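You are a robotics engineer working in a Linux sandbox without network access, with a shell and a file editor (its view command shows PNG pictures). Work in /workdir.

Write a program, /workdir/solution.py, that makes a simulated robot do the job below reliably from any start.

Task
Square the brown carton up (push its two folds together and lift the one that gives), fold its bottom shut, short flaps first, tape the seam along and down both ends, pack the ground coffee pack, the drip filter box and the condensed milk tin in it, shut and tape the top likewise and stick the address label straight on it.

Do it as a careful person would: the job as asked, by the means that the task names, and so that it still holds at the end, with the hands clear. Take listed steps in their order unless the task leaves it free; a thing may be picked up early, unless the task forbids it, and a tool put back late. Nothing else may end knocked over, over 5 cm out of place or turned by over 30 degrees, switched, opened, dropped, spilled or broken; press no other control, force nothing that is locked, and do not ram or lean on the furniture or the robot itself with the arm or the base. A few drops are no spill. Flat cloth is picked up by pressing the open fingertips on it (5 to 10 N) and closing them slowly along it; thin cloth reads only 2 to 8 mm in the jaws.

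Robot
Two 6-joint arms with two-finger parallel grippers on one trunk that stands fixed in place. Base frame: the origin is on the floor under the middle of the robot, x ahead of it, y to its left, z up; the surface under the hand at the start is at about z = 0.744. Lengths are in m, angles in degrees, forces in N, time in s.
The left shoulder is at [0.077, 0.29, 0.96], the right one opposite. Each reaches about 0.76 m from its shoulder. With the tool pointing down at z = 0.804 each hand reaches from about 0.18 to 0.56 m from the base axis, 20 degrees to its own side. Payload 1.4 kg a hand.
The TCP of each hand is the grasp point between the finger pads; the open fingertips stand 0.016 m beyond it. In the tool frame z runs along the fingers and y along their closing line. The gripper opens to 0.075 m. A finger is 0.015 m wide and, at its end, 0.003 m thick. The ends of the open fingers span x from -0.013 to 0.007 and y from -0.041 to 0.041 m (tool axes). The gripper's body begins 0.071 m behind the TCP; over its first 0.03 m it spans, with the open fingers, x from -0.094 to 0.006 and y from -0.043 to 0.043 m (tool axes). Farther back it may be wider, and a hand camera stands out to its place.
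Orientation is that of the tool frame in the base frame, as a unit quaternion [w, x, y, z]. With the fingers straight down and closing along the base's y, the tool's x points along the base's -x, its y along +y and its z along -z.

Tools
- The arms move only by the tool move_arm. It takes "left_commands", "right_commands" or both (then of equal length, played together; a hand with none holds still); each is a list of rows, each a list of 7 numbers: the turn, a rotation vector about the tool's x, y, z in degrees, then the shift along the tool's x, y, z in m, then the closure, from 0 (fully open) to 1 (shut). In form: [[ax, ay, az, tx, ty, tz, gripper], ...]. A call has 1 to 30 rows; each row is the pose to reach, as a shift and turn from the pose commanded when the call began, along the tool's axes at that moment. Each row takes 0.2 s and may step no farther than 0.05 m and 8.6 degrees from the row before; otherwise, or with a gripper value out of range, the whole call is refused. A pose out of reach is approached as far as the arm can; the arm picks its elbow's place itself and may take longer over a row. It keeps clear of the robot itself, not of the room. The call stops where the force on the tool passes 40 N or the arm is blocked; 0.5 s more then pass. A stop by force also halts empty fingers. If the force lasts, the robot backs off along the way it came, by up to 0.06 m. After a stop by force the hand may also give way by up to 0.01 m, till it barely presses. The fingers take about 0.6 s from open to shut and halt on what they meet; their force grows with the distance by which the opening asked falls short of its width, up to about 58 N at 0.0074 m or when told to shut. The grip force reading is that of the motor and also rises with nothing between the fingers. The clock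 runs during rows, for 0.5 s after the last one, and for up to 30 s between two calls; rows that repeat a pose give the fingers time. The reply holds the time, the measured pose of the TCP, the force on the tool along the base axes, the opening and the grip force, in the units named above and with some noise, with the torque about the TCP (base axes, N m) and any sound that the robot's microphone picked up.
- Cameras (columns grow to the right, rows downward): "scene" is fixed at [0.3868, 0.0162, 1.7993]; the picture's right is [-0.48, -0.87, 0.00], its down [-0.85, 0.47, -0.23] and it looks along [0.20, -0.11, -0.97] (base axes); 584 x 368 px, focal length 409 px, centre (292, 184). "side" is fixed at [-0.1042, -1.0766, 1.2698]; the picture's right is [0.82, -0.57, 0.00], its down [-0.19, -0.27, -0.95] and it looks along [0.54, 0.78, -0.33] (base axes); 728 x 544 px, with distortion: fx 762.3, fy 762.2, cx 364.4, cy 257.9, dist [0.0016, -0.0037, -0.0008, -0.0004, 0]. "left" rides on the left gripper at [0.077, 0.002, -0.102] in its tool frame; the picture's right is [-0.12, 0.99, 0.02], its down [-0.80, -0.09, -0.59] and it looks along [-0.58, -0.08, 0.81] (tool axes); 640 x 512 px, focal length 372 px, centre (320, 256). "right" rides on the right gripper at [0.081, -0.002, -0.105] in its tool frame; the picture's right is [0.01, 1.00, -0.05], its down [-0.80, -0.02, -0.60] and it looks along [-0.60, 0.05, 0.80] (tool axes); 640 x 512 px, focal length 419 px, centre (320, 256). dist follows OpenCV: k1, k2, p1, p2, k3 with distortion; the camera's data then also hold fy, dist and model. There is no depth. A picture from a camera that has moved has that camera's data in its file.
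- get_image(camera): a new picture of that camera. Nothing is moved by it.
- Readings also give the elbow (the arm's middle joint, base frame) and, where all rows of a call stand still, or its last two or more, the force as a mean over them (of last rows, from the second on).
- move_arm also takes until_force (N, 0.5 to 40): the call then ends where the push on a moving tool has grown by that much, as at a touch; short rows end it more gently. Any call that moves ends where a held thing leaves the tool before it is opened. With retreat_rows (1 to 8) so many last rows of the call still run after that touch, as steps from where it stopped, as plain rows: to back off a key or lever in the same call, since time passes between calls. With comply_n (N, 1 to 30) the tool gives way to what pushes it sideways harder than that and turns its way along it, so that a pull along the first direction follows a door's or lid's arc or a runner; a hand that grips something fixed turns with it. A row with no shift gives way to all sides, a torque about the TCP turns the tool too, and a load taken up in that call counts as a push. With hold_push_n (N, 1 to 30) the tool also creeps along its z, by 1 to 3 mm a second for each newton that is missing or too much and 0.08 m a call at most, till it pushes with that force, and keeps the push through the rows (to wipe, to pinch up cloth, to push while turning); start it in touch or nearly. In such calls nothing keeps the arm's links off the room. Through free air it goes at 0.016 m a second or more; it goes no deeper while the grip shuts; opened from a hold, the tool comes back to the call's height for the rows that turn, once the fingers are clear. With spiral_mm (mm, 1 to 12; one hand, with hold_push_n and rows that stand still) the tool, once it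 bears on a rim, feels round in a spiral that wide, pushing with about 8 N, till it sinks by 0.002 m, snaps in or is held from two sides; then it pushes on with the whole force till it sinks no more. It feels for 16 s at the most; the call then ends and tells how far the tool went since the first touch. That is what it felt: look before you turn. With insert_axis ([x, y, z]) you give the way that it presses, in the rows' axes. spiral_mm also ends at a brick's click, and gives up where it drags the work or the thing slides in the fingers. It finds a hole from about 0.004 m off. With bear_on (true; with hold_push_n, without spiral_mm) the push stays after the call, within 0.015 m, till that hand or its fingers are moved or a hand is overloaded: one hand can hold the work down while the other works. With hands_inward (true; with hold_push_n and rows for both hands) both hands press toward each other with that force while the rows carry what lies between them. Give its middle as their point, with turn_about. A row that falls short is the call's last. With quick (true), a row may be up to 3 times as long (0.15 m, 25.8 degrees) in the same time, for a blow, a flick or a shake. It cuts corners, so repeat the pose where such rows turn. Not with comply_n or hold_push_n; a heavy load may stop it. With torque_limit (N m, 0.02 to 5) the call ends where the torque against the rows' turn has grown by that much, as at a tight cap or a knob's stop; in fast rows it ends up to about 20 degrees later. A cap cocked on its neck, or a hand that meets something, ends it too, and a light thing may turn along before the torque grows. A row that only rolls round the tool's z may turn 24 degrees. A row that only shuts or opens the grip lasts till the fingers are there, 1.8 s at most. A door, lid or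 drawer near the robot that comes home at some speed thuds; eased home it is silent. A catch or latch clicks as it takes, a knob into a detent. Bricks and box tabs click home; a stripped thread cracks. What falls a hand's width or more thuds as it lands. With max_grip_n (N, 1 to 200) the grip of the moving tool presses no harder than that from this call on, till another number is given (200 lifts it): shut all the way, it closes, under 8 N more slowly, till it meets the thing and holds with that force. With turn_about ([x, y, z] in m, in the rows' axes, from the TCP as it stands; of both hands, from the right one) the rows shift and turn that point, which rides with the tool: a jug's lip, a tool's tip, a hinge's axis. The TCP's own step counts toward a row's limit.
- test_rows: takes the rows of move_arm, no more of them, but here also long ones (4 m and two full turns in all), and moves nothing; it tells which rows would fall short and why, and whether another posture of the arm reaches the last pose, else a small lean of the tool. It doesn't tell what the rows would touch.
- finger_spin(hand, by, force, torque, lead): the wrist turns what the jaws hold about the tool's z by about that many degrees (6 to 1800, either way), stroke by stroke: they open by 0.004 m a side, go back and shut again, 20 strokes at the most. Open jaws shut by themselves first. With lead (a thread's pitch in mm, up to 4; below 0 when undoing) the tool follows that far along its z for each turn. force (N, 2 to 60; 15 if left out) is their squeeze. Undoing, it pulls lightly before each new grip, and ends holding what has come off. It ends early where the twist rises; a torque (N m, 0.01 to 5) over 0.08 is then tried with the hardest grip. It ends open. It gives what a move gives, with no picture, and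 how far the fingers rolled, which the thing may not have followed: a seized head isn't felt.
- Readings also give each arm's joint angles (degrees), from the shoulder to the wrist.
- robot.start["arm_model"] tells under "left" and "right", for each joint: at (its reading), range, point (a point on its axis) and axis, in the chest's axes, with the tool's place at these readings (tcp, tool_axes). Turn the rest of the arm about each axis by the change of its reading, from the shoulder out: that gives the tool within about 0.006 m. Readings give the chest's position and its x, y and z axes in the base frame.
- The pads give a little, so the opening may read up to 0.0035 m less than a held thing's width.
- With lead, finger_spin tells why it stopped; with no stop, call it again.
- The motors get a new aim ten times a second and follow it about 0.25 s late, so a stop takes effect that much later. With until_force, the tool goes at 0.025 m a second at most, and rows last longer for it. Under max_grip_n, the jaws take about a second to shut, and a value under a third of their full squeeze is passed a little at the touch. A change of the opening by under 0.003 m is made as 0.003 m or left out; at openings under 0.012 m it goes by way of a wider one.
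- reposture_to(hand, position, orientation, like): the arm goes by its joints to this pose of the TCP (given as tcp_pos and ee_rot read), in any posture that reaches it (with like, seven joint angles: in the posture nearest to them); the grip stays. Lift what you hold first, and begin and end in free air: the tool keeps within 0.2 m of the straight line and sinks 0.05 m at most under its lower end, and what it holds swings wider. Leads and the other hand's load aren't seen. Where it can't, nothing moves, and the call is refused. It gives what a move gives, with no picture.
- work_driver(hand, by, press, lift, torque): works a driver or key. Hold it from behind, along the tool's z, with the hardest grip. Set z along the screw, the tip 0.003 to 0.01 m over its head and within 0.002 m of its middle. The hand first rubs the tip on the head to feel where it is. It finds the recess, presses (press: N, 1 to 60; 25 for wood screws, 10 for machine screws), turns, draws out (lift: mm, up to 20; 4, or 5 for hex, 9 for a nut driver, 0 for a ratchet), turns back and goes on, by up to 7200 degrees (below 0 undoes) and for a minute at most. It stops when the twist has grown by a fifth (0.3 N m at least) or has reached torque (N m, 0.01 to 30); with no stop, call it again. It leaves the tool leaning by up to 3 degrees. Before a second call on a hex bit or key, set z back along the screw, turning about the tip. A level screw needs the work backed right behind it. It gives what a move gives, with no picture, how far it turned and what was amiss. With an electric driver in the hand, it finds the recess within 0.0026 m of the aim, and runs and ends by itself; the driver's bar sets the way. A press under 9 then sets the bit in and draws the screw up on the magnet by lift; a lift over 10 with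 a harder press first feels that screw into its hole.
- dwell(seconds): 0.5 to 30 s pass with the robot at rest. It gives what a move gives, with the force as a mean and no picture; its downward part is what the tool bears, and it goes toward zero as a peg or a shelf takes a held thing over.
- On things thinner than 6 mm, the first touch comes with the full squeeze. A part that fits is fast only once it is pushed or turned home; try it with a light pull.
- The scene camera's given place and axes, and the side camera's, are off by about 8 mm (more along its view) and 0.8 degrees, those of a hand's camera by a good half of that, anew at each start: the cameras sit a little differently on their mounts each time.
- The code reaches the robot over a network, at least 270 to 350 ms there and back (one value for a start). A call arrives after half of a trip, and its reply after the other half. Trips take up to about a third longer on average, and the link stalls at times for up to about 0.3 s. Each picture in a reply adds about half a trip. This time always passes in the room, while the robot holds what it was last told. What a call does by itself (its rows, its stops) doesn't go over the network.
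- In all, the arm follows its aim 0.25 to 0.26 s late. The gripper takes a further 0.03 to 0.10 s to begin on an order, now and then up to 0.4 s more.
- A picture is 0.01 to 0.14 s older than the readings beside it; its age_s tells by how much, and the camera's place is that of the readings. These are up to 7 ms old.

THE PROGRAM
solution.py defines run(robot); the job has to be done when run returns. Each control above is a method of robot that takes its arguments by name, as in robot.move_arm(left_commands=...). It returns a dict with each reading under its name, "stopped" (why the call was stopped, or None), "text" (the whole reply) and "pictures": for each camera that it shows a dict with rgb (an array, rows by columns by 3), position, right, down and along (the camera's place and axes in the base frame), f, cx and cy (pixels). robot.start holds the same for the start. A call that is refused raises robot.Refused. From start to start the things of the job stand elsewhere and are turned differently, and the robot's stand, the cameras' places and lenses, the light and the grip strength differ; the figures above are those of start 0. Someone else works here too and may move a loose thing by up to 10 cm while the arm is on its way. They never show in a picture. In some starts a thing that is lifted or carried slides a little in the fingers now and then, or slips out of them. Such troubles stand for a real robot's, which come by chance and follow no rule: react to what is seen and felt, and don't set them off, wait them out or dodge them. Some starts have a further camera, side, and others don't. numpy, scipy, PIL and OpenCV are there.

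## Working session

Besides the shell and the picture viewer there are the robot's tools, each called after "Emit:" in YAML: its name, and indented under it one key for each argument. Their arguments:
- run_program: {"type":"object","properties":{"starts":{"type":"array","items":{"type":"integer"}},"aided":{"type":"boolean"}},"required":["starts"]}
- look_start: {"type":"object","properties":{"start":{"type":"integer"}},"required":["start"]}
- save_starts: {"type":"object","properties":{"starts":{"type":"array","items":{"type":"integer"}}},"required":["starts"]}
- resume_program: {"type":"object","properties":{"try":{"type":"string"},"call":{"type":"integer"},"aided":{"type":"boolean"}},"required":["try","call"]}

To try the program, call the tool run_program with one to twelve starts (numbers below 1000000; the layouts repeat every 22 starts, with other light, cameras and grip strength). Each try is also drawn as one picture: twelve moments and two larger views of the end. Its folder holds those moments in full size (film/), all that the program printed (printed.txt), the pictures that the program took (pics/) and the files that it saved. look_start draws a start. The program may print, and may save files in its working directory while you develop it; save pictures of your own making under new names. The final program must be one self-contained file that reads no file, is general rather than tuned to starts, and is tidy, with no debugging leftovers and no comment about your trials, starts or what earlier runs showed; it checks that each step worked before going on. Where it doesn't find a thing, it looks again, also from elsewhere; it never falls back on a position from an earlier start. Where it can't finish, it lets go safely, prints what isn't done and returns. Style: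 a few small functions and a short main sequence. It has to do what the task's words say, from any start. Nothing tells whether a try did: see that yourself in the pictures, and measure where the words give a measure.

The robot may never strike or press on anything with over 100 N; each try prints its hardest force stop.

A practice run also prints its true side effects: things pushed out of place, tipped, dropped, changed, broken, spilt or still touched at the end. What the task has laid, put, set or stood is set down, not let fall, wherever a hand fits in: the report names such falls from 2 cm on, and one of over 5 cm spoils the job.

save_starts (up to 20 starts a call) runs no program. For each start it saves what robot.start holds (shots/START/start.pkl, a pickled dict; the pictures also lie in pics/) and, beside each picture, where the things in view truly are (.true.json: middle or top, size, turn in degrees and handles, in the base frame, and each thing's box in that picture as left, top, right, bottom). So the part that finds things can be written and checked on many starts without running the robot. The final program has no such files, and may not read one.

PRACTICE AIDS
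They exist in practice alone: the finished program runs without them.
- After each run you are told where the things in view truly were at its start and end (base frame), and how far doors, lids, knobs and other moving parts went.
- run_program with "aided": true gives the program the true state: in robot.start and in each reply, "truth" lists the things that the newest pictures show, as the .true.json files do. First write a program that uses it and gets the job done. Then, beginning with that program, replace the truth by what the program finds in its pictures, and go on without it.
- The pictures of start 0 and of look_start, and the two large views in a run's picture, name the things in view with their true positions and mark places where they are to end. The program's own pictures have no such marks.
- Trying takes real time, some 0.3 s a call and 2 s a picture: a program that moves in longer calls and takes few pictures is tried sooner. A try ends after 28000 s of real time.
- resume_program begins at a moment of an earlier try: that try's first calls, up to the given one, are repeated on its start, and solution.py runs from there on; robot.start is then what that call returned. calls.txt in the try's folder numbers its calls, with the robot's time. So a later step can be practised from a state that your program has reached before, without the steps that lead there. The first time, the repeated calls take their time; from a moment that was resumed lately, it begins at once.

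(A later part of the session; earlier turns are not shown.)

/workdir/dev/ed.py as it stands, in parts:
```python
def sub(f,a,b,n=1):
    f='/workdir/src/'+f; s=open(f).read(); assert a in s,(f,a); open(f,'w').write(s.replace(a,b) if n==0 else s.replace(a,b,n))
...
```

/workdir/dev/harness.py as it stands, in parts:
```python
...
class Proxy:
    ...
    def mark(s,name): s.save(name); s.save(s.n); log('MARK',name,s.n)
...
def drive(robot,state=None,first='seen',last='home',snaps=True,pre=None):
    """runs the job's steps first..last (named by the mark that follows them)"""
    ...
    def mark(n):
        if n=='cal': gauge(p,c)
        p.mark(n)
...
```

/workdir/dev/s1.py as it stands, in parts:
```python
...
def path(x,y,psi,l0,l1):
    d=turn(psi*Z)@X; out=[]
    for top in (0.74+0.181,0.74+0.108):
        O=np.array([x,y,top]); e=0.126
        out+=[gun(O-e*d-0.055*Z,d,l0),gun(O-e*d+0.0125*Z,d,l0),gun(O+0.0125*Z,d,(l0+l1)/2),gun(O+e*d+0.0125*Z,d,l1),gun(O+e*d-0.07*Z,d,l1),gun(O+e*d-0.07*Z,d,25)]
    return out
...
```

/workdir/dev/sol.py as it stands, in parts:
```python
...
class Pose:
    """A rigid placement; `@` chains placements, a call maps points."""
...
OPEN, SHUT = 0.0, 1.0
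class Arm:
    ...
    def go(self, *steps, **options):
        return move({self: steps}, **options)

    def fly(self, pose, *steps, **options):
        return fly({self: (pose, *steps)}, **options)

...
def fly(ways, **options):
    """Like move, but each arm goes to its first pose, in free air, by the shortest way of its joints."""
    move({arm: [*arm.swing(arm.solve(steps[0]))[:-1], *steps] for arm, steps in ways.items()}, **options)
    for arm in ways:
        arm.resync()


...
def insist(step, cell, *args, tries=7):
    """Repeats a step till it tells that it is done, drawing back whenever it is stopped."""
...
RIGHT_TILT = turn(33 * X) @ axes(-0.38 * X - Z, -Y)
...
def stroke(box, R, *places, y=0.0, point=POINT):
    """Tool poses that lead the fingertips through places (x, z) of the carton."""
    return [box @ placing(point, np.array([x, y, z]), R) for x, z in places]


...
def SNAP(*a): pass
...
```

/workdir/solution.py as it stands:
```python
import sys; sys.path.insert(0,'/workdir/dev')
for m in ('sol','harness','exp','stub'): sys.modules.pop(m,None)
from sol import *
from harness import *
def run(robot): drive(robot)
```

```bash
cd /workdir; cat src/j_fold.py src/k_tape.py src/l_pack.py src/m_label.py src/n_main.py src/z_dev.py
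```

```text
# ---------------------------------------------------------------- folding the flaps
# The erected carton's frame lies in the middle of its upper opening: x to the right along the seam, y away.

HINGE = {"front": level(0, -0.075, 0, 0), "right": level(0.11, 0, -0.0035, 90),
         "back": level(0, 0.075, 0, 180), "left": level(-0.11, 0, -0.0035, -90)}
RIGHT_TILT = turn(33 * X) @ axes(-0.38 * X - Z, -Y)
LEFT_TILT = axes(1.1 * X - Z, -X)
PRESS_TILT = axes(0.8 * X - Z, -X)
PRESS = placing(POINT, np.array([-0.04, 0, 0.004]), PRESS_TILT)


def flap(name, angle):
    return HINGE[name] @ Pose(R=turn(-angle * X))


def stroke(box, R, *places, y=0.0, point=POINT):
    """Tool poses that lead the fingertips through places (x, z) of the carton."""
    return [box @ placing(point, np.array([x, y, z]), R) for x, z in places]


def roll(box, name, start, end):
    """Tool poses that turn a long flap, held by its left end, from one angle to another."""
    way = 1 if name == "back" else -1
    hold = Pose((0.097 * way, 0, 0.057), axes((-way, 0, -0.33), -Z))
    return [box @ flap(name, angle) @ hold for angle in np.linspace(start, end, 6)]


def fold_short_flaps(cell, box):
    """Slides the carton to `box`, creases both short flaps and leaves the right hand holding them down."""
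    left, right = cell.arms
    steady = Pose((-0.07, -0.075, 0.055), axes(X - Z, -X))
    left.fly(cell.carton @ steady @ Pose(-0.08 * Z), OPEN)
    pinch(left, cell.carton @ steady, 200)
    left.go(box @ steady, speed=0.07, spin=15)
    cell.carton = box
    first, *push = stroke(box, RIGHT_TILT, (0.15, 0.12), (0.14, 0.058), (0.048, 0.056), (0.045, 0.03), (0.06, -0.006))
    right.fly(first, SHUT)
    right.go(*push, speed=0.06)
    SNAP('a')

    right.go(*stroke(box, RIGHT_TILT, (0.09, 0.08), (0.14, 0.04), (0.14, -0.012), (0.115, -0.012)), speed=0.1)
    left.go(0.5, 0.5, left.aim @ Pose(-0.07 * Z), SHUT, *stroke(box, LEFT_TILT, (-0.15, 0.1), (-0.14, 0.058)))
    move({left: stroke(box, LEFT_TILT, (-0.048, 0.055), (-0.045, 0.027), (-0.075, 0)),
          right: stroke(box, RIGHT_TILT, (0.103, -0.015), (0.103, -0.015), (0.115, -0.015))}, speed=0.05)
    SNAP('b')

    right.go(*stroke(box, RIGHT_TILT, (0.14, -0.004), (0.135, 0.08)), OPEN)
    right.go(*stroke(box, RIGHT_TILT, (-0.01, 0.11), (-0.05, 0.02), (-0.052, -0.003), y=0.005,
                     point=POINT + 0.04 * Y), speed=0.08)
    SNAP('c')


def fold_back_flap(cell):
    """Rolls the back flap over the short ones, which the right hand leaves halfway."""
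    (left, right), box = cell.arms, cell.carton
    first, *rest = roll(box, "back", 0, 42)
    left.go(*stroke(box, LEFT_TILT, (-0.15, 0.06)), 0.3, first @ Pose(-0.06 * Z))
    pinch(left, first, 200)
    left.go(*rest, speed=0.05)
    SNAP('d')
    right.go(right.aim @ Pose(-0.14 * Z), speed=0.1)
    cell.park(right)
    left.go(*roll(box, "back", 42, 82), speed=0.05)
    cell.slant["back"] = 36
    SNAP('e')
    left.go(*roll(box, "back", 82, 42), 0.5, 0.5, speed=0.08)
    left.go(left.aim @ Pose(-0.06 * Z))


def fold_front_flap(cell, goal):
    """Rolls the front flap in, slides the carton to `goal` and leaves the left hand holding it shut."""
    (left, right), box = cell.arms, cell.carton
    first, *rest = roll(box, "front", cell.slant["front"], 82)
    left.fly(first @ Pose(-0.06 * Z), 0.3)
    pinch(left, first, 200)
    left.go(*rest, speed=0.05)
    cell.slant["front"] = 36
    SNAP('f')
    left.go(*roll(box, "front", 82, 70), roll(goal, "front", 70, 70)[0], speed=0.07, spin=20)
    cell.carton = goal
    above, touching, pinned = map(right.eased, stroke(goal, RIGHT_TILT, (0.05, 0.09), (0.05, 0.025), (0.05, 0.003), y=-0.025))
    right.fly(above, SHUT, touching)
    move({left: roll(goal, "front", 80, 80)[:1], right: [pinned, right.pressing(pinned, -7 * Z)]}, speed=0.04)
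    left.go(0.85, 0.85, left.aim @ Pose(-0.06 * Z), speed=0.06)
    SNAP('g')
    press_shut(cell, 0.015)
    right.go(pinned, above)
    SNAP('h')


def press_shut(cell, aside=0.0):
    """Brings both long flaps down with the open left hand, which may come from a little aside."""
    way = [cell.carton @ placing(POINT, np.array(point), PRESS_TILT) for point in (
        (-0.15, 0, 0.06), (-0.13, aside, 0.085), (-0.04, aside, 0.08), (-0.04, aside, 0.05), (-0.04, 0, 0.035))]
    cell.left.fly(way[0], OPEN, *way[1:3])
    cell.left.go(*way[3:], cell.carton @ PRESS, speed=0.05)
    bear_down(cell)
    cell.slant = {"front": 50, "back": 50}


def bear_down(cell):
    cell.left.go(cell.left.pressing(cell.carton @ PRESS, -16 * Z), speed=0.05)


def shut(cell, end, depth):
    """Folds in the flaps that are not creased yet and leaves the left hand holding them all down."""
    locate_carton(cell, carton_shape(depth, **cell.slant))
    if not cell.slant["back"]:
        fold_short_flaps(cell, cell.stations["fold " + end] + depth * Z)
        fold_back_flap(cell)
    if cell.slant["front"] < 50:
        fold_front_flap(cell, cell.stations["tape " + end] + depth * Z)
    else:
        press_shut(cell)


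# ---------------------------------------------------------------- taping

ROLLER = 0.0125
SHUT_BOX = np.array([0.1118, 0.0768, 0.002])  # half length, half width and top of the shut carton


def tape_seam(cell, held):
    """Rolls tape up the right end, along the seam and down the left end, while the left hand holds the carton."""
    (left, right), box = cell.arms, cell.carton
    end, _, top = SHUT_BOX

    def at(x, z, facing, lean, force, off=0.0):
        """The aim that presses the roller on the point (x, z) of a face turned `facing` degrees from the top."""
        normal = turn(facing * Y) @ Z
        gun = Pose([x, 0, z] + (ROLLER + off) * normal, turn(-lean * Y) @ axes(-Y, -Z))
        return right.pressing(box @ gun @ held, -force * box.R @ normal, held.inverse().p)

    right.fly(at(end, 0.06, 90, 15, 0, 0.08), at(end, -0.068, 90, 15, 0, 0.03))
    SNAP('i')
    heard = right.go(at(end, -0.068, 90, 15, 0), at(end, -0.068, 90, 15, 6), at(end, -0.012, 90, 15, 6),
                     *[at(end, top, facing, 15, 1) for facing in (90, 60, 30, 0)],
                     at(end - 0.01, top, 0, 15, 7), at(0.025, top, 0, 5, 7), speed=0.035)
    SNAP('j')
    expect("rip" in heard, "no tape came off the roll")
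    hold = box @ placing(POINT, np.array([-0.05, 0.055, top]), axes(turn(-50 * Z) @ turn(-68 * Y) @ -Z, -Z))
    left.go(*stroke(box, PRESS_TILT, (-0.04, 0.004), (-0.07, 0.03)), SHUT, hold + 0.03 * Z, speed=0.1)
    left.go(hold, left.pressing(hold, -15 * Z), speed=0.05)
    SNAP('k')
    right.go(at(-0.04, top, 0, 35, 7), at(0.01 - end, top, 0, 52, 7), speed=0.035, spin=20)
    SNAP('l')
    right.go(at(-end, top, 0, 53, 3), at(-end - 0.03, top, 0, 53, 0), at(-end, -0.028, -90, 53, 0, 0.018),
             at(-end, -0.028, -90, 53, 0), at(-end, -0.028, -90, 53, 5), speed=0.035)
    right.go(at(-end, -0.07, -90, 53, 5), speed=0.035)
    SNAP('n')
    right.go(at(-end, -0.072, -90, 45, 4), at(-end, -0.072, -90, 40, 0), speed=0.05, spin=15)
    right.go(at(-end, -0.06, -90, 35, 0, 0.04), at(-end, 0.06, -90, 25, 0, 0.06), speed=0.08, spin=20)
    SNAP('o')
    left.go(hold, hold + 0.04 * Z + 0.05 * box.R[:, 1])
    cell.park(left)
    right.go(at(0.1, top, 0, 15, 0, 0.07), at(end, 0.06, 90, 15, 0, 0.08))


def fetch_gun(cell, depth):
    """Has a look at the shut carton and takes up the gun for taping; returns the hand's pose on it."""
    gun = insist(bring_gun, cell, "gun rest")
    locate_carton(cell, carton_shape(depth, 90, 90))
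    held = take_gun(cell, gun, GUN_GRIPS[0])
    lift(cell.right, depth + 0.06)
    return held


def shut_and_tape(cell, end, depth):
    """Shuts and tapes the upper end of the carton; tells whether it stays shut."""
    shut(cell, end, depth)
    MARK('shut_' + end)
    cell.left.busy = True
    held = cell.held = insist(fetch_gun, cell, depth)
    cell.left.busy = False
    bear_down(cell)
    tape_seam(cell, held)
    set_down(cell.right, cell.stations["gun rest"] @ held, depth + 0.06)
    locate_carton(cell, carton_shape(depth, 90, 90))
    cell.slant = {"front": 0, "back": 0}
    return True


# ---------------------------------------------------------------- packing

FLOOR = 0.0075


def stow(cell, name, grip):
    """Takes one of the goods with the right hand and sets it down in the carton."""
    arm, goods, thing = cell.right, GOODS[name], cell.things[name]
    tilt = turn(goods.across * X) @ turn(goods.along * Y) @ DOWN
    foot = (Pose(R=tilt) @ grip.inverse())(box_corners(*np.outer(thing.half, (-1, 1))))[:, 2].min()

    def over(share, height):
        """Tool pose with the thing's foot at this height over the table, that share of the way to its wall."""
        place = (goods.place * (0.5 + share / 2), share * y, cell.table + height - foot - cell.carton.p[2])
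        return arm.eased(cell.carton @ Pose(place, tilt))

    pick_goods(cell, arm, name, grip)
    y = np.sign(goods.across) * (0.056 - arm.gap / 2)
    lift(arm, 0.21)
    arm.fly(over(0.3, 0.21), speed=0.12)
    expect_unmoved(cell, carton_shape(SHORT))
    arm.go(over(0.3, 0.15), over(0.5, 0.1), over(1, 0.058), speed=0.08)
    arm.go(over(1, FLOOR), speed=0.04)
    SNAP('s')
    expect(arm.gap > 0.03 and arm.pose.p[2] < arm.aim.p[2] + 0.018, f"the {name} did not reach the carton's floor")
    arm.origin = None
    del cell.things[name]
    arm.go(*[max(1 - (arm.gap + 0.012) / OPENING, OPEN)] * 2, over(0.8, 0.05), speed=0.06)
    arm.go(over(0.3, 0.12), over(0.3, 0.19))


def pack(cell, name):
    """Brings one of the goods within the right hand's reach, or into the carton; tells whether it is in."""
    if name not in cell.things:
        return True
    locate_carton(cell, carton_shape(SHORT))
    thing = find_goods(cell, name)
    obstacles, grips = cell.obstacles(name), top_grips(thing, [(GOODS[name].along, 0)])

    def best_grip(place):
        return best_of(grips, lambda grip: grip_merit(cell, cell.right, place @ grip, obstacles))

    grip, merit = best_grip(thing.pose)
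    if merit > 0:
        stow(cell, name, grip)
    elif not shift_goods(cell, name, lambda place: best_grip(place)[1]):
        raise Failed(f"the {name} cannot be brought within reach")
    return name not in cell.things


# ---------------------------------------------------------------- labelling

LABEL_PLACE = level(0, 0.03, 0.002, -90)


def laying(box, way, angle, up=0.0):
    """The left hand as it holds the label, raised by an angle, with its far end over its place."""
    return box @ LABEL_PLACE @ placing(POINT, [0, 0.057, up] - 0.099 * turn(-angle * X) @ Y, turn(-27 * X) @ axes(Y, way * X))


def peel_label(cell):
    """Pinches the label's free end and draws it off the feeder; returns which way round the hand is."""
    left, label = cell.left, find_label(cell)
    grips = [(label @ Pose((0, -0.056, 0), turn(-tilt * X) @ axes(Y, way * X)), way) for tilt in (25, 30, 35, 40) for way in (-1, 1)]
    others = cell.obstacles("feeder")
    (grip, way), merit = best_of(grips, lambda pair: min(grip_merit(cell, left, pair[0], others), 0.6, reach_merit(
        cell, left, laying(cell.carton, pair[1], 35, 0.04), laying(cell.carton, pair[1], 4))))
    NOTE("label grip", way, merit)
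    left.fly(left.eased(grip @ Pose(-0.07 * Z) + 0.08 * Z), 0.5)
    shift = left.settle(grip @ Pose(-0.05 * Z))
    seen, _, quality = match([cell.look(left), cell.look()], label_shape, [[label]])
    CLOSE(label, seen, quality)
    expect(seen.distance(label)[0] < 0.02, "the label has been moved")
    left.go(grip + shift + 0.003 * Z, SHUT, SHUT, speed=0.04, max_grip_n=200)
    back = -0.03 * label.R[:, 1]
    left.go(left.aim + back + 0.01 * Z, left.aim + 2 * back + 0.07 * Z, speed=0.03)
    SNAP('v')
    lift(left, 0.08)
    return way


def dab(cell, x, y):
    """Presses the right fingertips on a point of the carton's top."""
    right = cell.right
    above, touching = map(right.eased, stroke(cell.carton, RIGHT_TILT, (x, 0.025), (x, 0.004), y=y))
    return [above, touching, right.pressing(touching, -5 * Z), touching, above]


def stick_label(cell):
    """Lays the label on the carton and presses it on; tells whether it is seen to lie straight there."""
    left, right = cell.arms
    locate_carton(cell, carton_shape(SHORT, 90, 90))
    place = cell.carton @ LABEL_PLACE
    seen, _, quality = match([cell.look(), cell.look(right)], lambda: label_shape()[:1], [[place]])
    CLOSE(place, seen, quality)
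    if quality > 0.3 and seen.distance(place)[0] < 0.06:
        if seen.distance(place)[1] > 8:
            print("The label does not lie straight.")
        return True
    way, box = peel_label(cell), cell.carton
    left.fly(laying(box, way, 35, 0.04), speed=0.12)
    SNAP('w')
    left.go(*[laying(box, way, angle) for angle in (35, 25, 15, 8, 4)], speed=0.03)
    above, *press, lifted, _ = dab(cell, 0.04, 0.03)
    right.fly(above + 0.04 * Z, SHUT)
    right.go(*press, speed=0.04)
    SNAP('x')
    left.go(0.85, 0.85, left.aim - 0.04 * box.R[:, 0], speed=0.03)
    cell.park(left)
    right.go(lifted, above, *[pose for x in (0.04, 0, -0.045) for y in (0.008, 0.052) for pose in dab(cell, x, y)], speed=0.06)
    lift(right, 0.08)
    return False


# ---------------------------------------------------------------- the job

def clear_away(cell, name, zones):
    """Moves one of the goods out of the zones; tells whether it needs no moving, or cannot be moved."""
    thing = find_goods(cell, name)
    foot = thing.pose.inverse()(thing.foot())
    return clearance(thing.foot(), zones) > 0.008 or not shift_goods(cell, name, lambda place: min(
        clearance(place(foot), zones) / 0.03 - 0.3, 1.3 - 2 * np.linalg.norm(place.p[:2] - [0.4, 0.1])))


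def look_around(cell):
    calibrate(cell)
    MARK('cal')
    map_table(cell)
    find_label(cell)
    for name in GOODS:
        find_goods(cell, name)
    cell.stations["gun home"] = find_gun(cell)
    return True


def make_room(cell):
    """Clears the middle of the table and slides the flat carton there."""
    zones = plan_stations(cell)
    squaring = [zone.at(level(0.43, -0.13, cell.table, -95)) for zone in (FLAT, SQUARING_HANDS)]
    cell.stations["gun rest"], _ = plan_gun_rest(cell, cell.stations["gun home"], [*zones, *squaring, cell.things["carton"]])
    insist(bring_gun, cell, "gun rest")
    flat, _ = plan_squaring(cell)
    zones += squaring_zones(cell, flat)
    for name in GOODS:
        if clearance(cell.things[name].foot(), zones) < 0.008:
            insist(clear_away, cell, name, zones)
    MARK('cleared')
    return insist(drag_flat, cell, flat)


def make_way(cell):
    """Slides the parcel off the gun's own place; tells whether that is free."""
    shape, home = carton_shape(SHORT, 90, 90), GUN.at(cell.stations["gun home"])
    locate_carton(cell, shape)
    if clearance(cell.things["carton"].foot(), [home]) > 0.03:
        return True
    goal, _ = best_of(places((0.34, 0.48, 0.02), (-0.22, 0, 0.02), cell.table, (-100, -60, 10)),
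                      lambda foot: min(clearance(FOOTPRINT.at(foot).foot(), [home, *cell.obstacles("carton")]) / 0.07,
                                       cell.inboard(foot.p) / 0.09, 1.2 - np.linalg.norm((foot.p - cell.carton.p)[:2])),
                      lambda foot: min(reach_merit(cell, arm, *poses) + 0.5 for arm, poses in clasp(cell, foot, (0, 0.08, 0.03, 0)).items()))
    slide(cell, goal, 0, 0.075, shape)
    move(clasp(cell, goal, (0, 0.075, 0, 9), (0, 0.075, 0, 0), (0, 0.08, 0.03, 0), (0, 0.17, 0.05, 0)), speed=0.09)
    return False


def job():
    """The steps in their order: what each does, its function and its arguments."""
    return [("finding the things", look_around),
            ("making room", make_room),
            ("squaring the carton up", square_up, cycle((0.007, 0.009, 0.005))),
            ("standing it on its top", stand_up, "fold bottom", LONG),
            ("shutting and taping its bottom", shut_and_tape, "bottom", LONG),
            ("laying it down", tip_over),
            ("standing it on its bottom", stand_up, "pack", SHORT),
            *[(f"packing the {name}", pack, name) for name in GOODS],
            ("shutting and taping its top", shut_and_tape, "top", SHORT),
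            ("sticking the label on", stick_label),
            ("freeing the tape gun's place", make_way),
            ("putting the tape gun back", bring_gun, "gun home")]


def run(robot):
    cell, steps = Cell(robot), job()
    try:
        while steps:
            _, step, *args = steps[0]
            insist(step, cell, *args)
            del steps[0]
    except (Failed, robot.Refused) as trouble:
        print(f"Not done: {', '.join(step[0] for step in steps)} ({trouble}).")
        cell.left.busy = False
        retreat(cell)
    with suppress(Stopped):
        cell.park()


def SNAP(*a): pass
def MARK(*a): pass
def SEEN(*a): pass
def CLOSE(*a): pass
def NOTE(*a): pass
```

```bash
cd /workdir; cat dev/harness.py; cat dev/sum.sh; cat dev/b.sh; ls runs | tail -8; ls runs/064_start42 | head -80
```

```text
"""dev only: logging proxy, checkpoints"""
import pickle,glob,os,sys,time,numpy as np,cv2
np.set_printoptions(precision=3,suppress=True,linewidth=200)
def I(v): return ','.join(str(int(round(x))) for x in v)
LOG=[None]
def log(*a):
    with open('log.txt','a') as f: print(*a,file=f)
class Proxy:
    def __init__(s,robot):
        s.r=robot; s.start=robot.start; s.Refused=robot.Refused; s.n=0; s.T={}; s.cell=None; s.tag='p'; s.gauge=None; s.seen={}
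        s.upd(robot.start); s.cams=['side']
    def upd(s,r):
        for t in r.get('truth',[]): s.T[t['name']]=t; s.seen[t['name']]=s.n
    def __getattr__(s,name):
        if name.startswith('__') or name=='dry': raise AttributeError(name)
        def f(**kw):
            s.save(s.n); s.n+=1; r=getattr(s.r,name)(**kw); s.upd(r)
            if name=='get_image':
                c=kw['camera']; p=r['pictures'][c]; fn=f'{s.n:03d}_{s.tag}_{c}'
                cv2.imwrite(fn+'.png',p['rgb'][...,::-1])
                pickle.dump(dict({k:v for k,v in p.items() if k!='rgb'},T=dict(s.T),cell=s.dump()),open(fn+'.pkl','wb'))
            else:
                L=[]
                for a in (s.cell.arms if s.cell else []):
                    h=a.side
                    if h+'_tcp_pos' in r:
                        a.note(r); e=''
                        if h+'_commands' in kw:
                            row=kw[h+'_commands'][-1]; from sol import turn,turn_of
                            w=a.chain(a.wanted)[0]; e=f"d={I((a.reading.p-w.p)*1000)}/{w.distance(a.reading)[1]:.0f}"
                            if not r['stopped']:
                                with open('stiff.txt','a') as fh: print(a.sign,*a.joints(a.command@type(a.command)(row[3:6],turn(row[:3]))),*a.joints(a.reading),*a.force,*r.get(h+'_torque',[0,0,0]),file=fh)
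                        if e or kw.get('hand')==h: L.append(f"{h[0]} {I(a.pose.p*1000)} {e} F={I(a.force)} g={a.gap*1000:.0f}")
                extra=[l for l in r['text'].split('\n') if l and not l.startswith(('time_s','left_','right_','chest','left joints allow','right joints allow','stops so far'))]
                log(f"#{s.n}"+('' if name=='move_arm' else ' '+name[:5]),' | '.join(L),*[x.replace(' hand out of reach, approached as far as the arm can',' OOR')[:130] for x in extra])
            return r
        return f
    def dump(s):
        c=s.cell
        if c is None: return None
        for o in (c,*c.arms): o.robot=None
        b=pickle.dumps(c)
        for o in (c,*c.arms): o.robot=s
        return b
    def save(s,name):
        os.makedirs('st',exist_ok=True); pickle.dump(dict(cell=s.dump(),n=s.n,T=s.T,gauge=s.gauge),open(f'st/state_{name}.pkl','wb'))
    def mark(s,name): s.save(name); s.save(s.n); log('MARK',name,s.n)
    def snap(s,tag,*cams):
        s.tag=tag
        for c in cams or ('side' if 'side' in s.cams else 'scene',):
            try: s.get_image(camera=c)
            except s.Refused:
                if not cams and not hasattr(s,'dry') and c=='side': s.cams=[]; s.get_image(camera='scene')
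        s.tag='p'; log('  ',tag,s.carton())
    def carton(s):
        T=s.T; c=T.get('brown carton')
        if c is None: return ''
        return f"[{I(np.array(c['centre'])*1000)} yaw {c['yaw']:.0f} tilt {c['tilt']}{'' if s.seen['brown carton']==s.n else ' old'}] "+' '.join(''.join(w[0] for w in k.split()[2:])+f"={t['now']:.0f}" for k,t in sorted(T.items()) if 'now' in t and abs(t['now'])>1 and not(abs(t['now']-90)<.6 and ('bottom' in k or 'wall' in k)) and s.seen.get(k)==s.n and 'back wall' not in k and not('right wall' in k and s.seen.get('brown carton left wall')==s.n))
def begin(robot,state=None):
    import sol
    p=Proxy(robot)
    if state:
        run,name=state; d=pickle.load(open(sorted(glob.glob(f'/workdir/runs/{run}*/**/state_{name}.pkl',recursive=True))[-1],'rb'))
        p.cell=pickle.loads(d['cell']); p.n=d['n']; p.T={**d['T'],**p.T}; p.gauge=d['gauge']; p.seen={k:0 for k in p.T}
        for o in (p.cell,*p.cell.arms): o.robot=p
        for a in p.cell.arms: a.pair=p.cell.arms
    else: p.cell=sol.Cell(p)
    return p,p.cell
def loadpic(f):
    import sol
    d=pickle.load(open(f,'rb')); d['rgb']=cv2.imread(f[:-4]+'.png')[...,::-1]; cell=pickle.loads(d['cell']); cam=f[:-4].split('_')[-1]
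    class R:
        def get_image(s,camera): return {'pictures':{camera:d}}
    for o in (cell,*cell.arms): o.robot=R()
    return (sol.Picture(d) if cam=='side' else cell.look({'left':cell.left,'right':cell.right}.get(cam))),cell,d['T']
def flat_pose(p,c):
    import sol; from util import flat_truth
    t=p.T['brown carton']; return sol.level(*t['centre'][:2],c.table,t['yaw'])
def hold(p,arm,pose,force=(0,0,0),n=1):
    pass
def rest_of(fn,after,**v):
    import inspect,textwrap,sol
    src=inspect.getsource(fn); head=src[src.index('\n')+1:]; i=head.index(after); i=head.index('\n',i)+1
    import re
    defs=''.join(re.findall(r'    def .*\n(?:(?:        .*)?\n)+',head[:i]))
    exec('def _f():\n'+defs+head[i:]+'\n_f()',dict(vars(sol),**v))

def hooks(p,c):
    import sol
    def seen(name,pose,form,q):
        t=p.T.get(name); e='?'
        if t and 'carton' not in name: e=I((pose.p-t['centre']-p.gauge)[:2]*1000)+'/'+I([sol.wrap(sol.heading(pose.R[:,0])-t['yaw'],90)])+('' if p.n-p.seen[name]<3 else ' old')+(' true '+I(np.array(t['size'])*1000) if len(form) else '')
        if 'carton' in name and 'brown carton back wall' in p.T:
            m=(np.array(p.T['brown carton']['centre'])+p.T['brown carton back wall']['centre'])/2+p.gauge
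            e=I((pose([0,0,-.0505])-m)@pose.R*1000)+'/'+I([sol.wrap(sol.heading(pose.R[:,0])-p.T['brown carton']['yaw'],180)])+' '+p.carton()
        log('  SEEN',name[:6],I(pose.p[:2]*1000),I([sol.heading(pose.R[:,0])]),I(np.array(form)*(1 if 'carton' in name else 1000)),f'q={q:.2f} err',e)
    sol.CLOSE=lambda a,b,q:log('  CLOSE',I((b.p-a.p)[:2]*1000),I([a.distance(b)[1]]),f'q={q:.2f}')
    sol.SEEN=seen; sol.SNAP=p.snap; sol.MARK=p.mark
def gauge(p,c):
    t=p.T.get('brown carton')
    p.gauge=c.carton.p-[*t['centre'][:2],t['foot_top_z'][0]] if t else np.zeros(3); log('gauge',I(p.gauge*1000))

def guarded(p,f):
    import sol,traceback
    try: f()
    except sol.Failed as e: log('FAILED',e); print('FAILED',e)
    except Exception: log('FAILED',traceback.format_exc()[-900:]); print('CRASH')
    p.mark('end')

NAMES='seen room tube inverted bottom lying upright coffee drip tin top label way home'.split()
def drive(robot,state=None,first='seen',last='home',snaps=True,pre=None):
    """runs the job's steps first..last (named by the mark that follows them)"""
    import sol
    p,c=begin(robot,state); hooks(p,c)
    def mark(n):
        if n=='cal': gauge(p,c)
        p.mark(n)
    sol.MARK=mark; sol.NOTE=lambda *a:log('  NOTE',*[round(x,3) if isinstance(x,float) else x for x in a])
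    def snap(t):
        if not snaps or (snaps is not True and t not in snaps): return
        p.snap(t)
        if t in 'ijklno' and 'red tape gun' in p.T:
            from exp import rep; log('     ',rep(p,c))
    sol.SNAP=snap
    def job():
        if pre: pre(p,c)
        for n,(_,step,*args) in list(zip(NAMES,sol.job()))[NAMES.index(first):NAMES.index(last)+1]:
            sol.insist(step,c,*args); p.mark(n)
    guarded(p,job)
#!/bin/bash
# sum.sh [runprefix] [pattern]: notable log lines of all starts of a run
cd /workdir; r=${1:-$(ls runs | tail -1 | cut -c1-3)}
for d in runs/${r}*; do echo -n "${d#*start}: "; grep -E "${2:-FAILED|MARK|NOTE|OOR|leant|thud|crack}" $d/log.txt | sed -E 's/^(#[0-9]+( repos)?).*g=-?[0-9]+/\1/; s/MARK |NOTE //' | uniq | cut -c1-${W:-90} | tr -s ' ' | tr '\n' ';'; echo; done
#!/bin/bash
# build dev/sol.py from src; with stdin text -> experiment solution.py
cd /workdir; cat src/*.py > dev/sol.py
if [ "$1" = x ]; then { echo "import sys; sys.path.insert(0,'/workdir/dev')"; echo "for m in ('sol','harness','exp','stub'): sys.modules.pop(m,None)"; echo "from sol import *"; echo "from harness import *"; cat; } > solution.py; fi
063_start39
063_start40
063_start42
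063_start43
063_start69
064_start40
064_start42
064_start69
002_p_scene.pkl
002_p_scene.png
004_p_left.pkl
004_p_left.png
006_p_left.pkl
006_p_left.png
008_p_left.pkl
008_p_left.png
010_p_left.pkl
010_p_left.png
012_p_left.pkl
012_p_left.png
014_p_left.pkl
014_p_left.png
016_p_left.pkl
016_p_left.png
018_p_left.pkl
018_p_left.png
020_p_left.pkl
020_p_left.png
022_p_left.pkl
022_p_left.png
024_p_left.pkl
024_p_left.png
027_p_right.pkl
027_p_right.png
029_p_right.pkl
029_p_right.png
031_p_right.pkl
031_p_right.png
033_p_right.pkl
033_p_right.png
035_p_right.pkl
035_p_right.png
037_p_right.pkl
037_p_right.png
039_p_right.pkl
039_p_right.png
041_p_right.pkl
041_p_right.png
043_p_right.pkl
043_p_right.png
045_p_right.pkl
045_p_right.png
047_p_right.pkl
047_p_right.png
050_p_scene.pkl
050_p_scene.png
051_p_left.pkl
051_p_left.png
052_p_right.pkl
052_p_right.png
054_p_scene.pkl
054_p_scene.png
055_p_left.pkl
055_p_left.png
056_p_right.pkl
056_p_right.png
058_p_scene.pkl
058_p_scene.png
059_p_left.pkl
059_p_left.png
060_p_right.pkl
060_p_right.png
062_p_scene.pkl
062_p_scene.png
063_p_left.pkl
063_p_left.png
064_p_right.pkl
064_p_right.png
066_p_scene.pkl
066_p_scene.png
067_p_left.pkl
067_p_left.png
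068_p_right.pkl
068_p_right.png
070_p_scene.pkl
070_p_scene.png
071_p_left.pkl
071_p_left.png
```

```bash
cd /workdir; awk '/MARK tube/{f=1} f' runs/064_start42/log.txt | head -70 | cut -c1-220; ls runs/064_start42/*.png | grep -v _p_ | head -20
```

```text
MARK tube 138
#139 l 198,163,1087 d=-2,-1,-1/1 F=0,-1,-2 g=75 | r 193,-217,1072 d=-1,0,0/0 F=0,1,-1 g=75
  SEEN carton 397,-112 -105 4 q=0.95 err 0,-2,-4/0 [446,-127,747 yaw -105 tilt 0] lw=86
  NOTE raising 0.872
#143 l 336,-11,896 d=-3,2,-9/3 F=0,0,1 g=75
#144 repos l 337,-13,904  F=1,0,3 g=75
  CLOSE -7,-3 0 q=0.98
#146 l 360,-72,908 d=4,-3,13/4 F=0,0,0 g=3
#147 l 502,-138,993 d=0,1,0/0 F=-7,4,-4 g=3
#148 l 500,-136,967 d=-3,2,-5/2 F=8,-6,1 g=3
#149 l 483,-75,1017 d=2,0,0/1 F=6,-3,2 g=52
#150 l 200,164,1087 d=0,0,0/1 F=2,0,2 g=75 | r 194,-215,1073 d=0,2,1/1 F=2,-1,2 g=75
  SEEN carton 436,-186 -72 9 q=0.89 err 2,2,3/0 [361,-204,871 yaw -72 tilt 90] ftf=1 lw=81
MARK inverted 153
#154 l 230,132,1114 d=0,0,-1/0 F=0,-1,0 g=75 | r 245,-237,1087 d=0,0,0/0 F=0,2,1 g=75
  SEEN carton 437,-187 -72 8 q=0.89 err 3,2,3/0 [361,-204,871 yaw -72 tilt 90] ftf=1 lw=81
#158 l 325,-90,1033 d=-1,0,0/0 F=-3,4,-2 g=75
#159 l 344,-143,977 d=1,0,1/1 F=1,-2,2 g=3
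#160 l 348,-146,977 d=1,1,0/1 F=-4,5,0 g=3
#161 r 477,-342,1051 d=-1,0,-1/0 F=4,-1,2 g=0
#162 r 468,-260,938 d=18,-4,11/5 F=1,-5,16 g=0
   a [372,-202,871 yaw -71 tilt 90] fbf=-2 lw=110 rbf=12
#164 r 465,-308,919 d=-2,0,-2/1 F=4,-2,1 g=0
#165 l 390,-41,986 d=-2,3,-2/1 F=0,2,2 g=0
#166 l 411,-104,928 d=-1,2,-2/1 F=4,-4,1 g=0 | r 467,-310,917 d=0,-2,0/1 F=-4,2,1 g=0
   b [347,-236,872 yaw -44 tilt 90] bbf=-1 fbf=-1 lbf=2 lw=56 rbf=2
#168 r 475,-327,1013 d=1,0,0/0 F=2,-1,2 g=75
#169 r 436,-182,919 d=-3,-1,2/2 F=-1,-1,10 g=75
   c [350,-246,871 yaw -44 tilt 90] bbf=-2 fbf=2 lbf=1 lw=60 rbf=1
#171 l 462,-16,991 d=-2,4,-6/2 F=-1,0,2 g=52
#172 l 482,-75,979 d=1,0,0/1 F=-3,2,1 g=0
  NOTE STOPPED shut_and_tape the fingers missed the flap
#173 r 427,-204,1075 d=5,-1,1/2 F=-3,0,-2 g=75
#174 l 471,-36,1114 d=3,-3,1/2 F=-2,0,-1 g=75
#175 l 231,132,1115 d=0,0,0/1 F=1,-1,2 g=75 | r 246,-239,1087 d=-1,0,0/0 F=2,-1,1 g=75
  SEEN carton 416,-209 -48 11 q=0.79 err -10,2,3/-3 [352,-249,871 yaw -45 tilt 90] bbf=-1 btf=1 fbf=1 lbf=1 lw=62 rbf=1
#179 l 277,-142,1027 d=1,24,-7/5 F=-3,23,-1 g=74
#180 repos l 277,-142,1027  F=-3,22,0 g=74
#181 l 287,-158,1013 d=-26,50,36/5 F=2,5,-1 g=74 left OOR: row 2 (row 2: the arm would meet the other arm; short by 0.014 m and 1.0 degrees)
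  NOTE STOPPED shut_and_tape a pose was out of reach
#182 l 286,-91,1116 d=21,46,-51/14 F=21,1,-32 g=74
#183 l 239,121,1099 d=8,-11,-16/5 F=-1,-1,2 g=75 | r 239,-247,1083 d=0,0,0/0 F=-1,1,-2 g=75
  SEEN carton 416,-207 -48 11 q=0.83 err -12,4,3/-3 [352,-249,871 yaw -45 tilt 90] bbf=-1 btf=1 fbf=1 lbf=1 lw=62 rbf=1
#187 l 277,-160,1044 d=2,4,11/2 F=-6,32,7 g=73
#188 repos l 278,-155,1043  F=-6,25,8 g=74
#189 l 289,-168,1012 d=-25,37,35/2 F=1,3,0 g=75 left OOR: row 2 (row 2: the arm would meet the other arm; short by 0.006 m and 0.0 degrees)
  NOTE STOPPED shut_and_tape a pose was out of reach
#190 l 289,-93,1105 d=22,53,-60/18 F=5,-4,1 g=75 stopped in row 9 (left hand): the force on the tool passed its limit at 40 N (the readings are from after the stop); the commanded
#191 l 228,127,1112 d=-3,-5,-2/2 F=-1,-2,3 g=75 | r 239,-250,1080 d=0,-4,-3/2 F=0,0,2 g=75
  SEEN carton 416,-207 -48 11 q=0.83 err -11,3,3/-3 [352,-249,871 yaw -45 tilt 90] bbf=-1 btf=1 fbf=1 lbf=1 lw=62 rbf=1
#195 l 274,-153,1045 d=-1,12,12/3 F=-4,29,6 g=74
#196 repos l 276,-151,1039  F=-7,23,8 g=74
#197 l 292,-175,1008 d=-22,32,30/2 F=-2,9,-3 g=75 left OOR: row 3 (row 3: the arm would meet the other arm; short by 0.015 m and 0.0 degrees)
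  NOTE STOPPED shut_and_tape a pose was out of reach
#198 l 293,-99,1095 d=22,54,-65/19 F=5,-7,1 g=75 stopped in row 9 (left hand): the force on the tool passed its limit at 40 N (the readings are from after the stop) (hand on the o
#199 l 228,126,1111 d=-3,-5,-4/2 F=0,0,2 g=75 | r 238,-252,1080 d=-1,-6,-3/2 F=0,0,2 g=75
  SEEN carton 418,-214 -47 11 q=0.85 err -9,2,3/-2 [355,-257,871 yaw -45 tilt 90] bbf=-1 btf=1 fbf=1 lbf=2 lw=66 rbf=1
#203 l 274,-158,1046 d=-3,14,13/3 F=-6,30,7 g=73
#204 repos l 276,-158,1043  F=-5,24,13 g=74
#205 l 281,-166,1044 d=-35,48,66/2 F=-1,4,5 g=75 left OOR: row 3 (row 3: the arm would meet the other arm; short by 0.02 m and 0.0 degrees) stopped in row 3 (left hand): the force on the tool passed its limit at 44 N (th
  NOTE STOPPED shut_and_tape stopped in row 3 (left hand): the force on the tool passed its limit at 44 N (the readings are from after the stop) (hand on the other arm); the commanded pose is now the measured one
#206 l 229,131,1113 d=-3,0,-3/1 F=-1,0,-2 g=75 | r 239,-237,1087 d=-1,12,4/4 F=0,0,-2 g=75
  SEEN carton 420,-214 -47 11 q=0.81 err -8,4,3/-2 [355,-257,871 yaw -45 tilt 90] bbf=-1 btf=1 fbf=1 lbf=2 lw=66 rbf=1
#210 l 285,-157,1024 d=6,16,-10/5 F=2,11,-2 g=74
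#211 repos l 286,-158,1026  F=2,7,-3 g=74
#212 l 287,-160,1025 d=-31,55,47/5 F=1,12,-4 g=74 left OOR: row 1 (row 1: the arm would meet the other arm; short by 0.011 m and 1.0 degrees)
  NOTE STOPPED shut_and_tape a pose was out of reach
#213 l 238,121,1101 d=7,-10,-14/5 F=-1,-1,0 g=75 | r 241,-238,1085 d=0,11,2/4 F=1,-1,2 g=75
  SEEN carton 420,-213 -47 11 q=0.84 err -9,4,3/-2 [355,-257,871 yaw -45 tilt 90] bbf=-1 btf=1 fbf=1 lbf=2 lw=66 rbf=1
#217 l 281,-160,1043 d=2,11,10/3 F=-4,36,8 g=73
runs/064_start42/124_q_side.png
runs/064_start42/132_r_side.png
runs/064_start42/163_a_side.png
runs/064_start42/167_b_side.png
runs/064_start42/170_c_side.png
runs/064_start42/film.png
```

```bash
cd /workdir; CROP=130,40,620,450 python3 dev/mont.py 064_start42 3 500 '*_a_side' '*_b_side' '*_c_side'; cat dev/mont.py
```

```text
/workdir/runs/064_start42 3
import sys,glob,cv2,numpy as np,os
# usage: mont.py run cols width patterns...
run=sorted(glob.glob(f'/workdir/runs/{sys.argv[1]}*'))[-1]; cols=int(sys.argv[2]); W=int(sys.argv[3])
fs=[f for pat in sys.argv[4:] for f in sorted(glob.glob(f'{run}/{pat}.png'))]
ims=[]
cv2.imwrite('/workdir/pics/m.png',np.zeros((8,8,3),np.uint8))
for f in fs:
    im=cv2.imread(f); c=os.environ.get('CROP')
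    if c and 'side' in f: x0,y0,x1,y1=map(int,c.split(',')); im=im[y0:y1,x0:x1]
    k=W/im.shape[1]; im=cv2.resize(im,(W,int(im.shape[0]*k)),interpolation=cv2.INTER_AREA if k<1 else cv2.INTER_CUBIC)
    cv2.putText(im,os.path.basename(f)[:-4],(3,14),0,0.5,(0,255,255),1); ims.append(im)
rows=[]
for i in range(0,len(ims),cols):
    r=ims[i:i+cols]; H=max(x.shape[0] for x in r)
    r=[np.pad(x,((0,H-x.shape[0]),(0,0),(0,0))) for x in r]+[np.zeros((H,W,3),np.uint8)]*(cols-len(r))
    rows.append(np.hstack(r))
cv2.imwrite('/workdir/pics/m.png',np.vstack(rows)); print(run,len(fs))
```

View /workdir/pics/m.png

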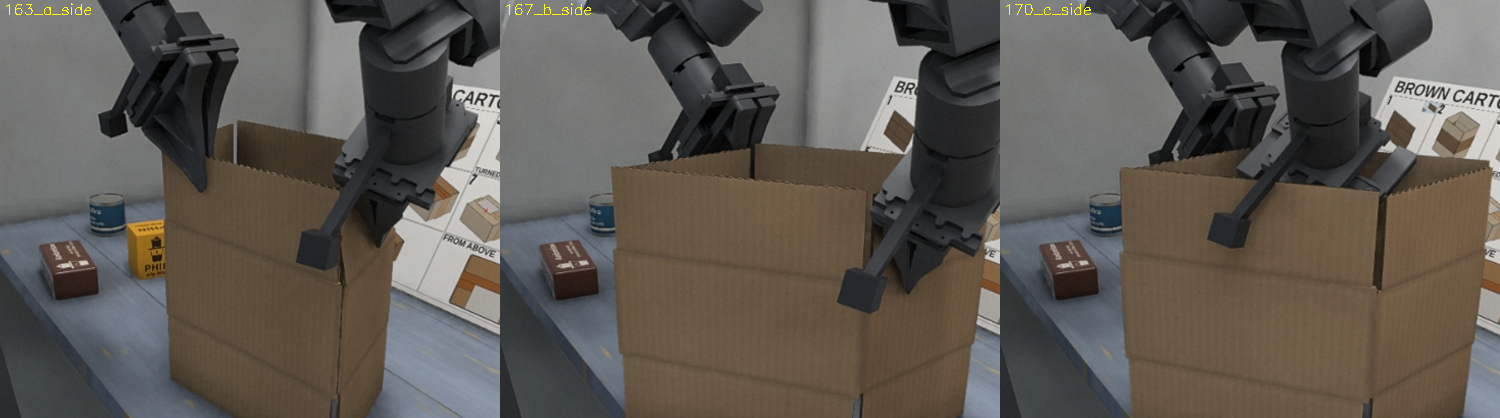

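```bash
cd /workdir; cat dev/ed.py; python3 - <<'E'
import sys; sys.path.insert(0,'dev')
from ed import *
sub('j_fold','''    left.fly(cell.carton @ steady @ Pose(-0.08 * Z), OPEN)
''','''    first, *push = stroke(box, RIGHT_TILT, (0.15, 0.12), (0.14, 0.06), (0.075, 0.058), y=-0.045)
    right.fly(first, SHUT)
    left.fly(cell.carton @ steady @ Pose(-0.08 * Z), OPEN)
''')
sub('j_fold','''    first, *push = stroke(box, RIGHT_TILT, (0.15, 0.12), (0.14, 0.058), (0.048, 0.056), (0.045, 0.03), (0.06, -0.006))
    right.fly(first, SHUT)
    right.go(*push, speed=0.06)
''','''    right.go(*push, speed=0.06)
    SNAP('A')
    right.go(*stroke(box, RIGHT_TILT, (0.048, 0.056), y=-0.03), speed=0.06)
    SNAP('B')
    right.go(*stroke(box, RIGHT_TILT, (0.045, 0.03), (0.06, -0.006)), speed=0.06)
''')
E
python3 - <<'E'
import re
s=open('/workdir/dev/harness.py').read()
s=s.replace("def drive(robot,state=None,first='seen',last='home',snaps=True,pre=None):","def drive(robot,state=None,first='seen',last='home',snaps=True,pre=None,tries=7):")
s=s.replace("sol.insist(step,c,*args); p.mark(n)","sol.insist(step,c,*args,tries=tries if n in ('bottom','top') else 7); p.mark(n)")
s=s.replace("        run,name=state;","        run,name=state\n        if '_' not in run: run+='_'+os.getcwd().split('_')[-1]\n       ")
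open('/workdir/dev/harness.py','w').write(s)
E
grep -n "run,name=state" -A3 dev/harness.py; ls runs | tail -3
dev/b.sh x <<'E'
def run(robot): drive(robot,state=('064','inverted'),first='bottom',tries=1)
E
```

```text
def sub(f,a,b,n=1):
    f='/workdir/src/'+f; s=open(f).read(); assert a in s,(f,a); open(f,'w').write(s.replace(a,b) if n==0 else s.replace(a,b,n))
def cut(f,a,b,new):
    f='/workdir/src/'+f; s=open(f).read(); i=s.index(a); j=s.index(b,i) if b else len(s); open(f,'w').write(s[:i]+new+s[j:])
63:        run,name=state
64-        if '_' not in run: run+='_'+os.getcwd().split('_')[-1]
65-        d=pickle.load(open(sorted(glob.glob(f'/workdir/runs/{run}*/**/state_{name}.pkl',recursive=True))[-1],'rb'))
66-        p.cell=pickle.loads(d['cell']); p.n=d['n']; p.T={**d['T'],**p.T}; p.gauge=d['gauge']; p.seen={k:0 for k in p.T}
064_start40
064_start42
064_start69Traceback (most recent call last):
  File "<stdin>", line 3, in <module>
  File "/workdir/dev/ed.py", line 2, in sub
    f='/workdir/src/'+f; s=open(f).read(); assert a in s,(f,a); open(f,'w').write(s.replace(a,b) if n==0 else s.replace(a,b,n))
                           ~~~~^^^
FileNotFoundError: [Errno 2] No such file or directory: '/workdir/src/j_fold'
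```

```bash
cd /workdir; cat > dev/ed.py <<'E'
import glob
def _f(f): return glob.glob('/workdir/src/'+f[0]+'_*.py')[0]
def sub(f,a,b,n=1):
    f=_f(f); s=open(f).read(); assert a in s,(f,a); open(f,'w').write(s.replace(a,b) if n==0 else s.replace(a,b,n))
def cut(f,a,b,new):
    f=_f(f); s=open(f).read(); i=s.index(a); j=s.index(b,i) if b else len(s); open(f,'w').write(s[:i]+new+s[j:])
E
python3 - <<'E'
import sys; sys.path.insert(0,'dev')
from ed import *
sub('j','''    left.fly(cell.carton @ steady @ Pose(-0.08 * Z), OPEN)
''','''    first, *push = stroke(box, RIGHT_TILT, (0.15, 0.12), (0.14, 0.06), (0.075, 0.058), y=-0.045)
    right.fly(first, SHUT)
    left.fly(cell.carton @ steady @ Pose(-0.08 * Z), OPEN)
''')
sub('j','''    first, *push = stroke(box, RIGHT_TILT, (0.15, 0.12), (0.14, 0.058), (0.048, 0.056), (0.045, 0.03), (0.06, -0.006))
    right.fly(first, SHUT)
    right.go(*push, speed=0.06)
''','''    right.go(*push, speed=0.06)
    SNAP('A')
    right.go(*stroke(box, RIGHT_TILT, (0.048, 0.056), y=-0.03), speed=0.06)
    SNAP('B')
    right.go(*stroke(box, RIGHT_TILT, (0.045, 0.03), (0.06, -0.006)), speed=0.06)
''')
E
dev/b.sh x <<'E'
def run(robot): drive(robot,state=('064','inverted'),first='bottom',tries=1)
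E
ls -d runs/05[5-9]*
```

```text
runs/055_start3
runs/056_start3
runs/057_start3
runs/058_start3
runs/059_start3
```

Emit:
resume_program:
  try: "064_start42"
  call: 153
  aided: true

```text
start 42: the program ran to its end; ended at 327 s after 25 calls; force stops 0; side effects: none; picture: runs/065_start42/film.png
truly, at the start (base frame, m): brown carton middle [0.425, -0.043, 0.747], turned -68.0 degrees; ground coffee pack middle [0.29, 0.207, 0.765], turned 89.0 degrees; brown carton inside top [0.384, -0.059, 0.823], turned -68.0 degrees; drip filter box middle [0.411, 0.2, 0.779], turned 178.0 degrees; condensed milk tin middle [0.397, 0.399, 0.775], turned -83.0 degrees; address label middle [0.594, 0.256, 0.82], turned -80.0 degrees; brown carton left bottom flap middle [0.334, -0.042, 0.753], turned to 0.0 degrees (shut 90.0, open 0.0); brown carton front bottom flap middle [0.343, -0.076, 0.747], turned to 0.0 degrees (shut 90.0, open 0.0); brown carton left wall middle [0.412, -0.01, 0.753], turned to 2.0 degrees (shut 90.0, open 0.0); brown carton back bottom flap middle [0.398, -0.215, 0.756], turned to 0.0 degrees (shut 90.0, open 0.0); brown carton right bottom flap middle [0.415, -0.246, 0.749], turned to -0.0 degrees (shut 90.0, open 0.0); label feeder middle [0.62, 0.26, 0.782], turned -80.0 degrees; brown carton back wall middle [0.481, -0.182, 0.756], turned to 178.0 degrees (shut 90.0, open 0.0); brown carton left top flap middle [0.491, 0.021, 0.753], turned to 0.0 degrees (shut 90.0, open 0.0); brown carton front top flap middle [0.508, -0.01, 0.747], turned to 0.0 degrees (shut 90.0, open 0.0); brown carton right wall middle [0.494, -0.215, 0.749], turned to 2.0 degrees (shut 90.0, open 0.0)
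truly, at the end (base frame, m): brown carton middle [0.371, -0.246, 0.871], turned -55.0 degrees; ground coffee pack middle [0.29, 0.207, 0.765], turned 89.0 degrees; brown carton inside top [0.433, -0.202, 0.916], turned -55.0 degrees; drip filter box middle [0.411, 0.2, 0.779], turned 178.0 degrees; condensed milk tin middle [0.397, 0.399, 0.775], turned -83.0 degrees; address label middle [0.594, 0.256, 0.82], turned -80.0 degrees; brown carton front bottom flap middle [0.371, -0.246, 0.96], turned to 1.3 degrees (shut 90.0, open 0.0); brown carton left bottom flap middle [0.375, -0.12, 0.956], turned to -1.3 degrees (shut 90.0, open 0.0); brown carton back bottom flap middle [0.522, -0.169, 0.957], turned to -25.9 degrees (shut 90.0, open 0.0); brown carton right bottom flap middle [0.505, -0.306, 0.956], turned to -2.6 degrees (shut 90.0, open 0.0); brown carton back wall middle [0.509, -0.179, 0.871], turned to 99.6 degrees (shut 90.0, open 0.0); brown carton left wall middle [0.375, -0.121, 0.871], turned to 80.4 degrees (shut 90.0, open 0.0); brown carton right wall middle [0.504, -0.304, 0.871], turned to 80.4 degrees (shut 90.0, open 0.0); brown carton front top flap middle [0.368, -0.248, 0.783], turned to -4.7 degrees (shut 90.0, open 0.0); brown carton left top flap middle [0.376, -0.121, 0.786], turned to 0.0 degrees (shut 90.0, open 0.0); brown carton back top flap middle [0.508, -0.179, 0.783], turned to 0.8 degrees (shut 90.0, open 0.0)
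truly, parts that move: brown carton left bottom flap turns from 90 (shut) to 0 (open) degrees: 0 at the start, -5 to 7.2 on the way, -1.3 at the end; brown carton front bottom flap turns from 90 (shut) to 0 (open) degrees: 0 at the start, -2.9 to 1.4 on the way, 1.3 at the end; brown carton left wall turns from 90 (shut) to 0 (open) degrees: 2 at the start, 2 to 135 on the way, 80.4 at the end; brown carton back bottom flap turns from 90 (shut) to 0 (open) degrees: 0 at the start, -49.5 to 0 on the way, -25.9 at the end; brown carton right bottom flap turns from 90 (shut) to 0 (open) degrees: -0 at the start, -2.7 to 60.4 on the way, -2.6 at the end; brown carton back wall turns from 90 (shut) to 0 (open) degrees: 178 at the start, 45 to 178 on the way, 99.6 at the end; brown carton left top flap turns from 90 (shut) to 0 (open) degrees: 0 at the start, 0 to 0 on the way, 0 at the end; brown carton front top flap turns from 90 (shut) to 0 (open) degrees: 0 at the start, -19 to 1.4 on the way, -4.7 at the end
FAILED the fingers missed the flap
```

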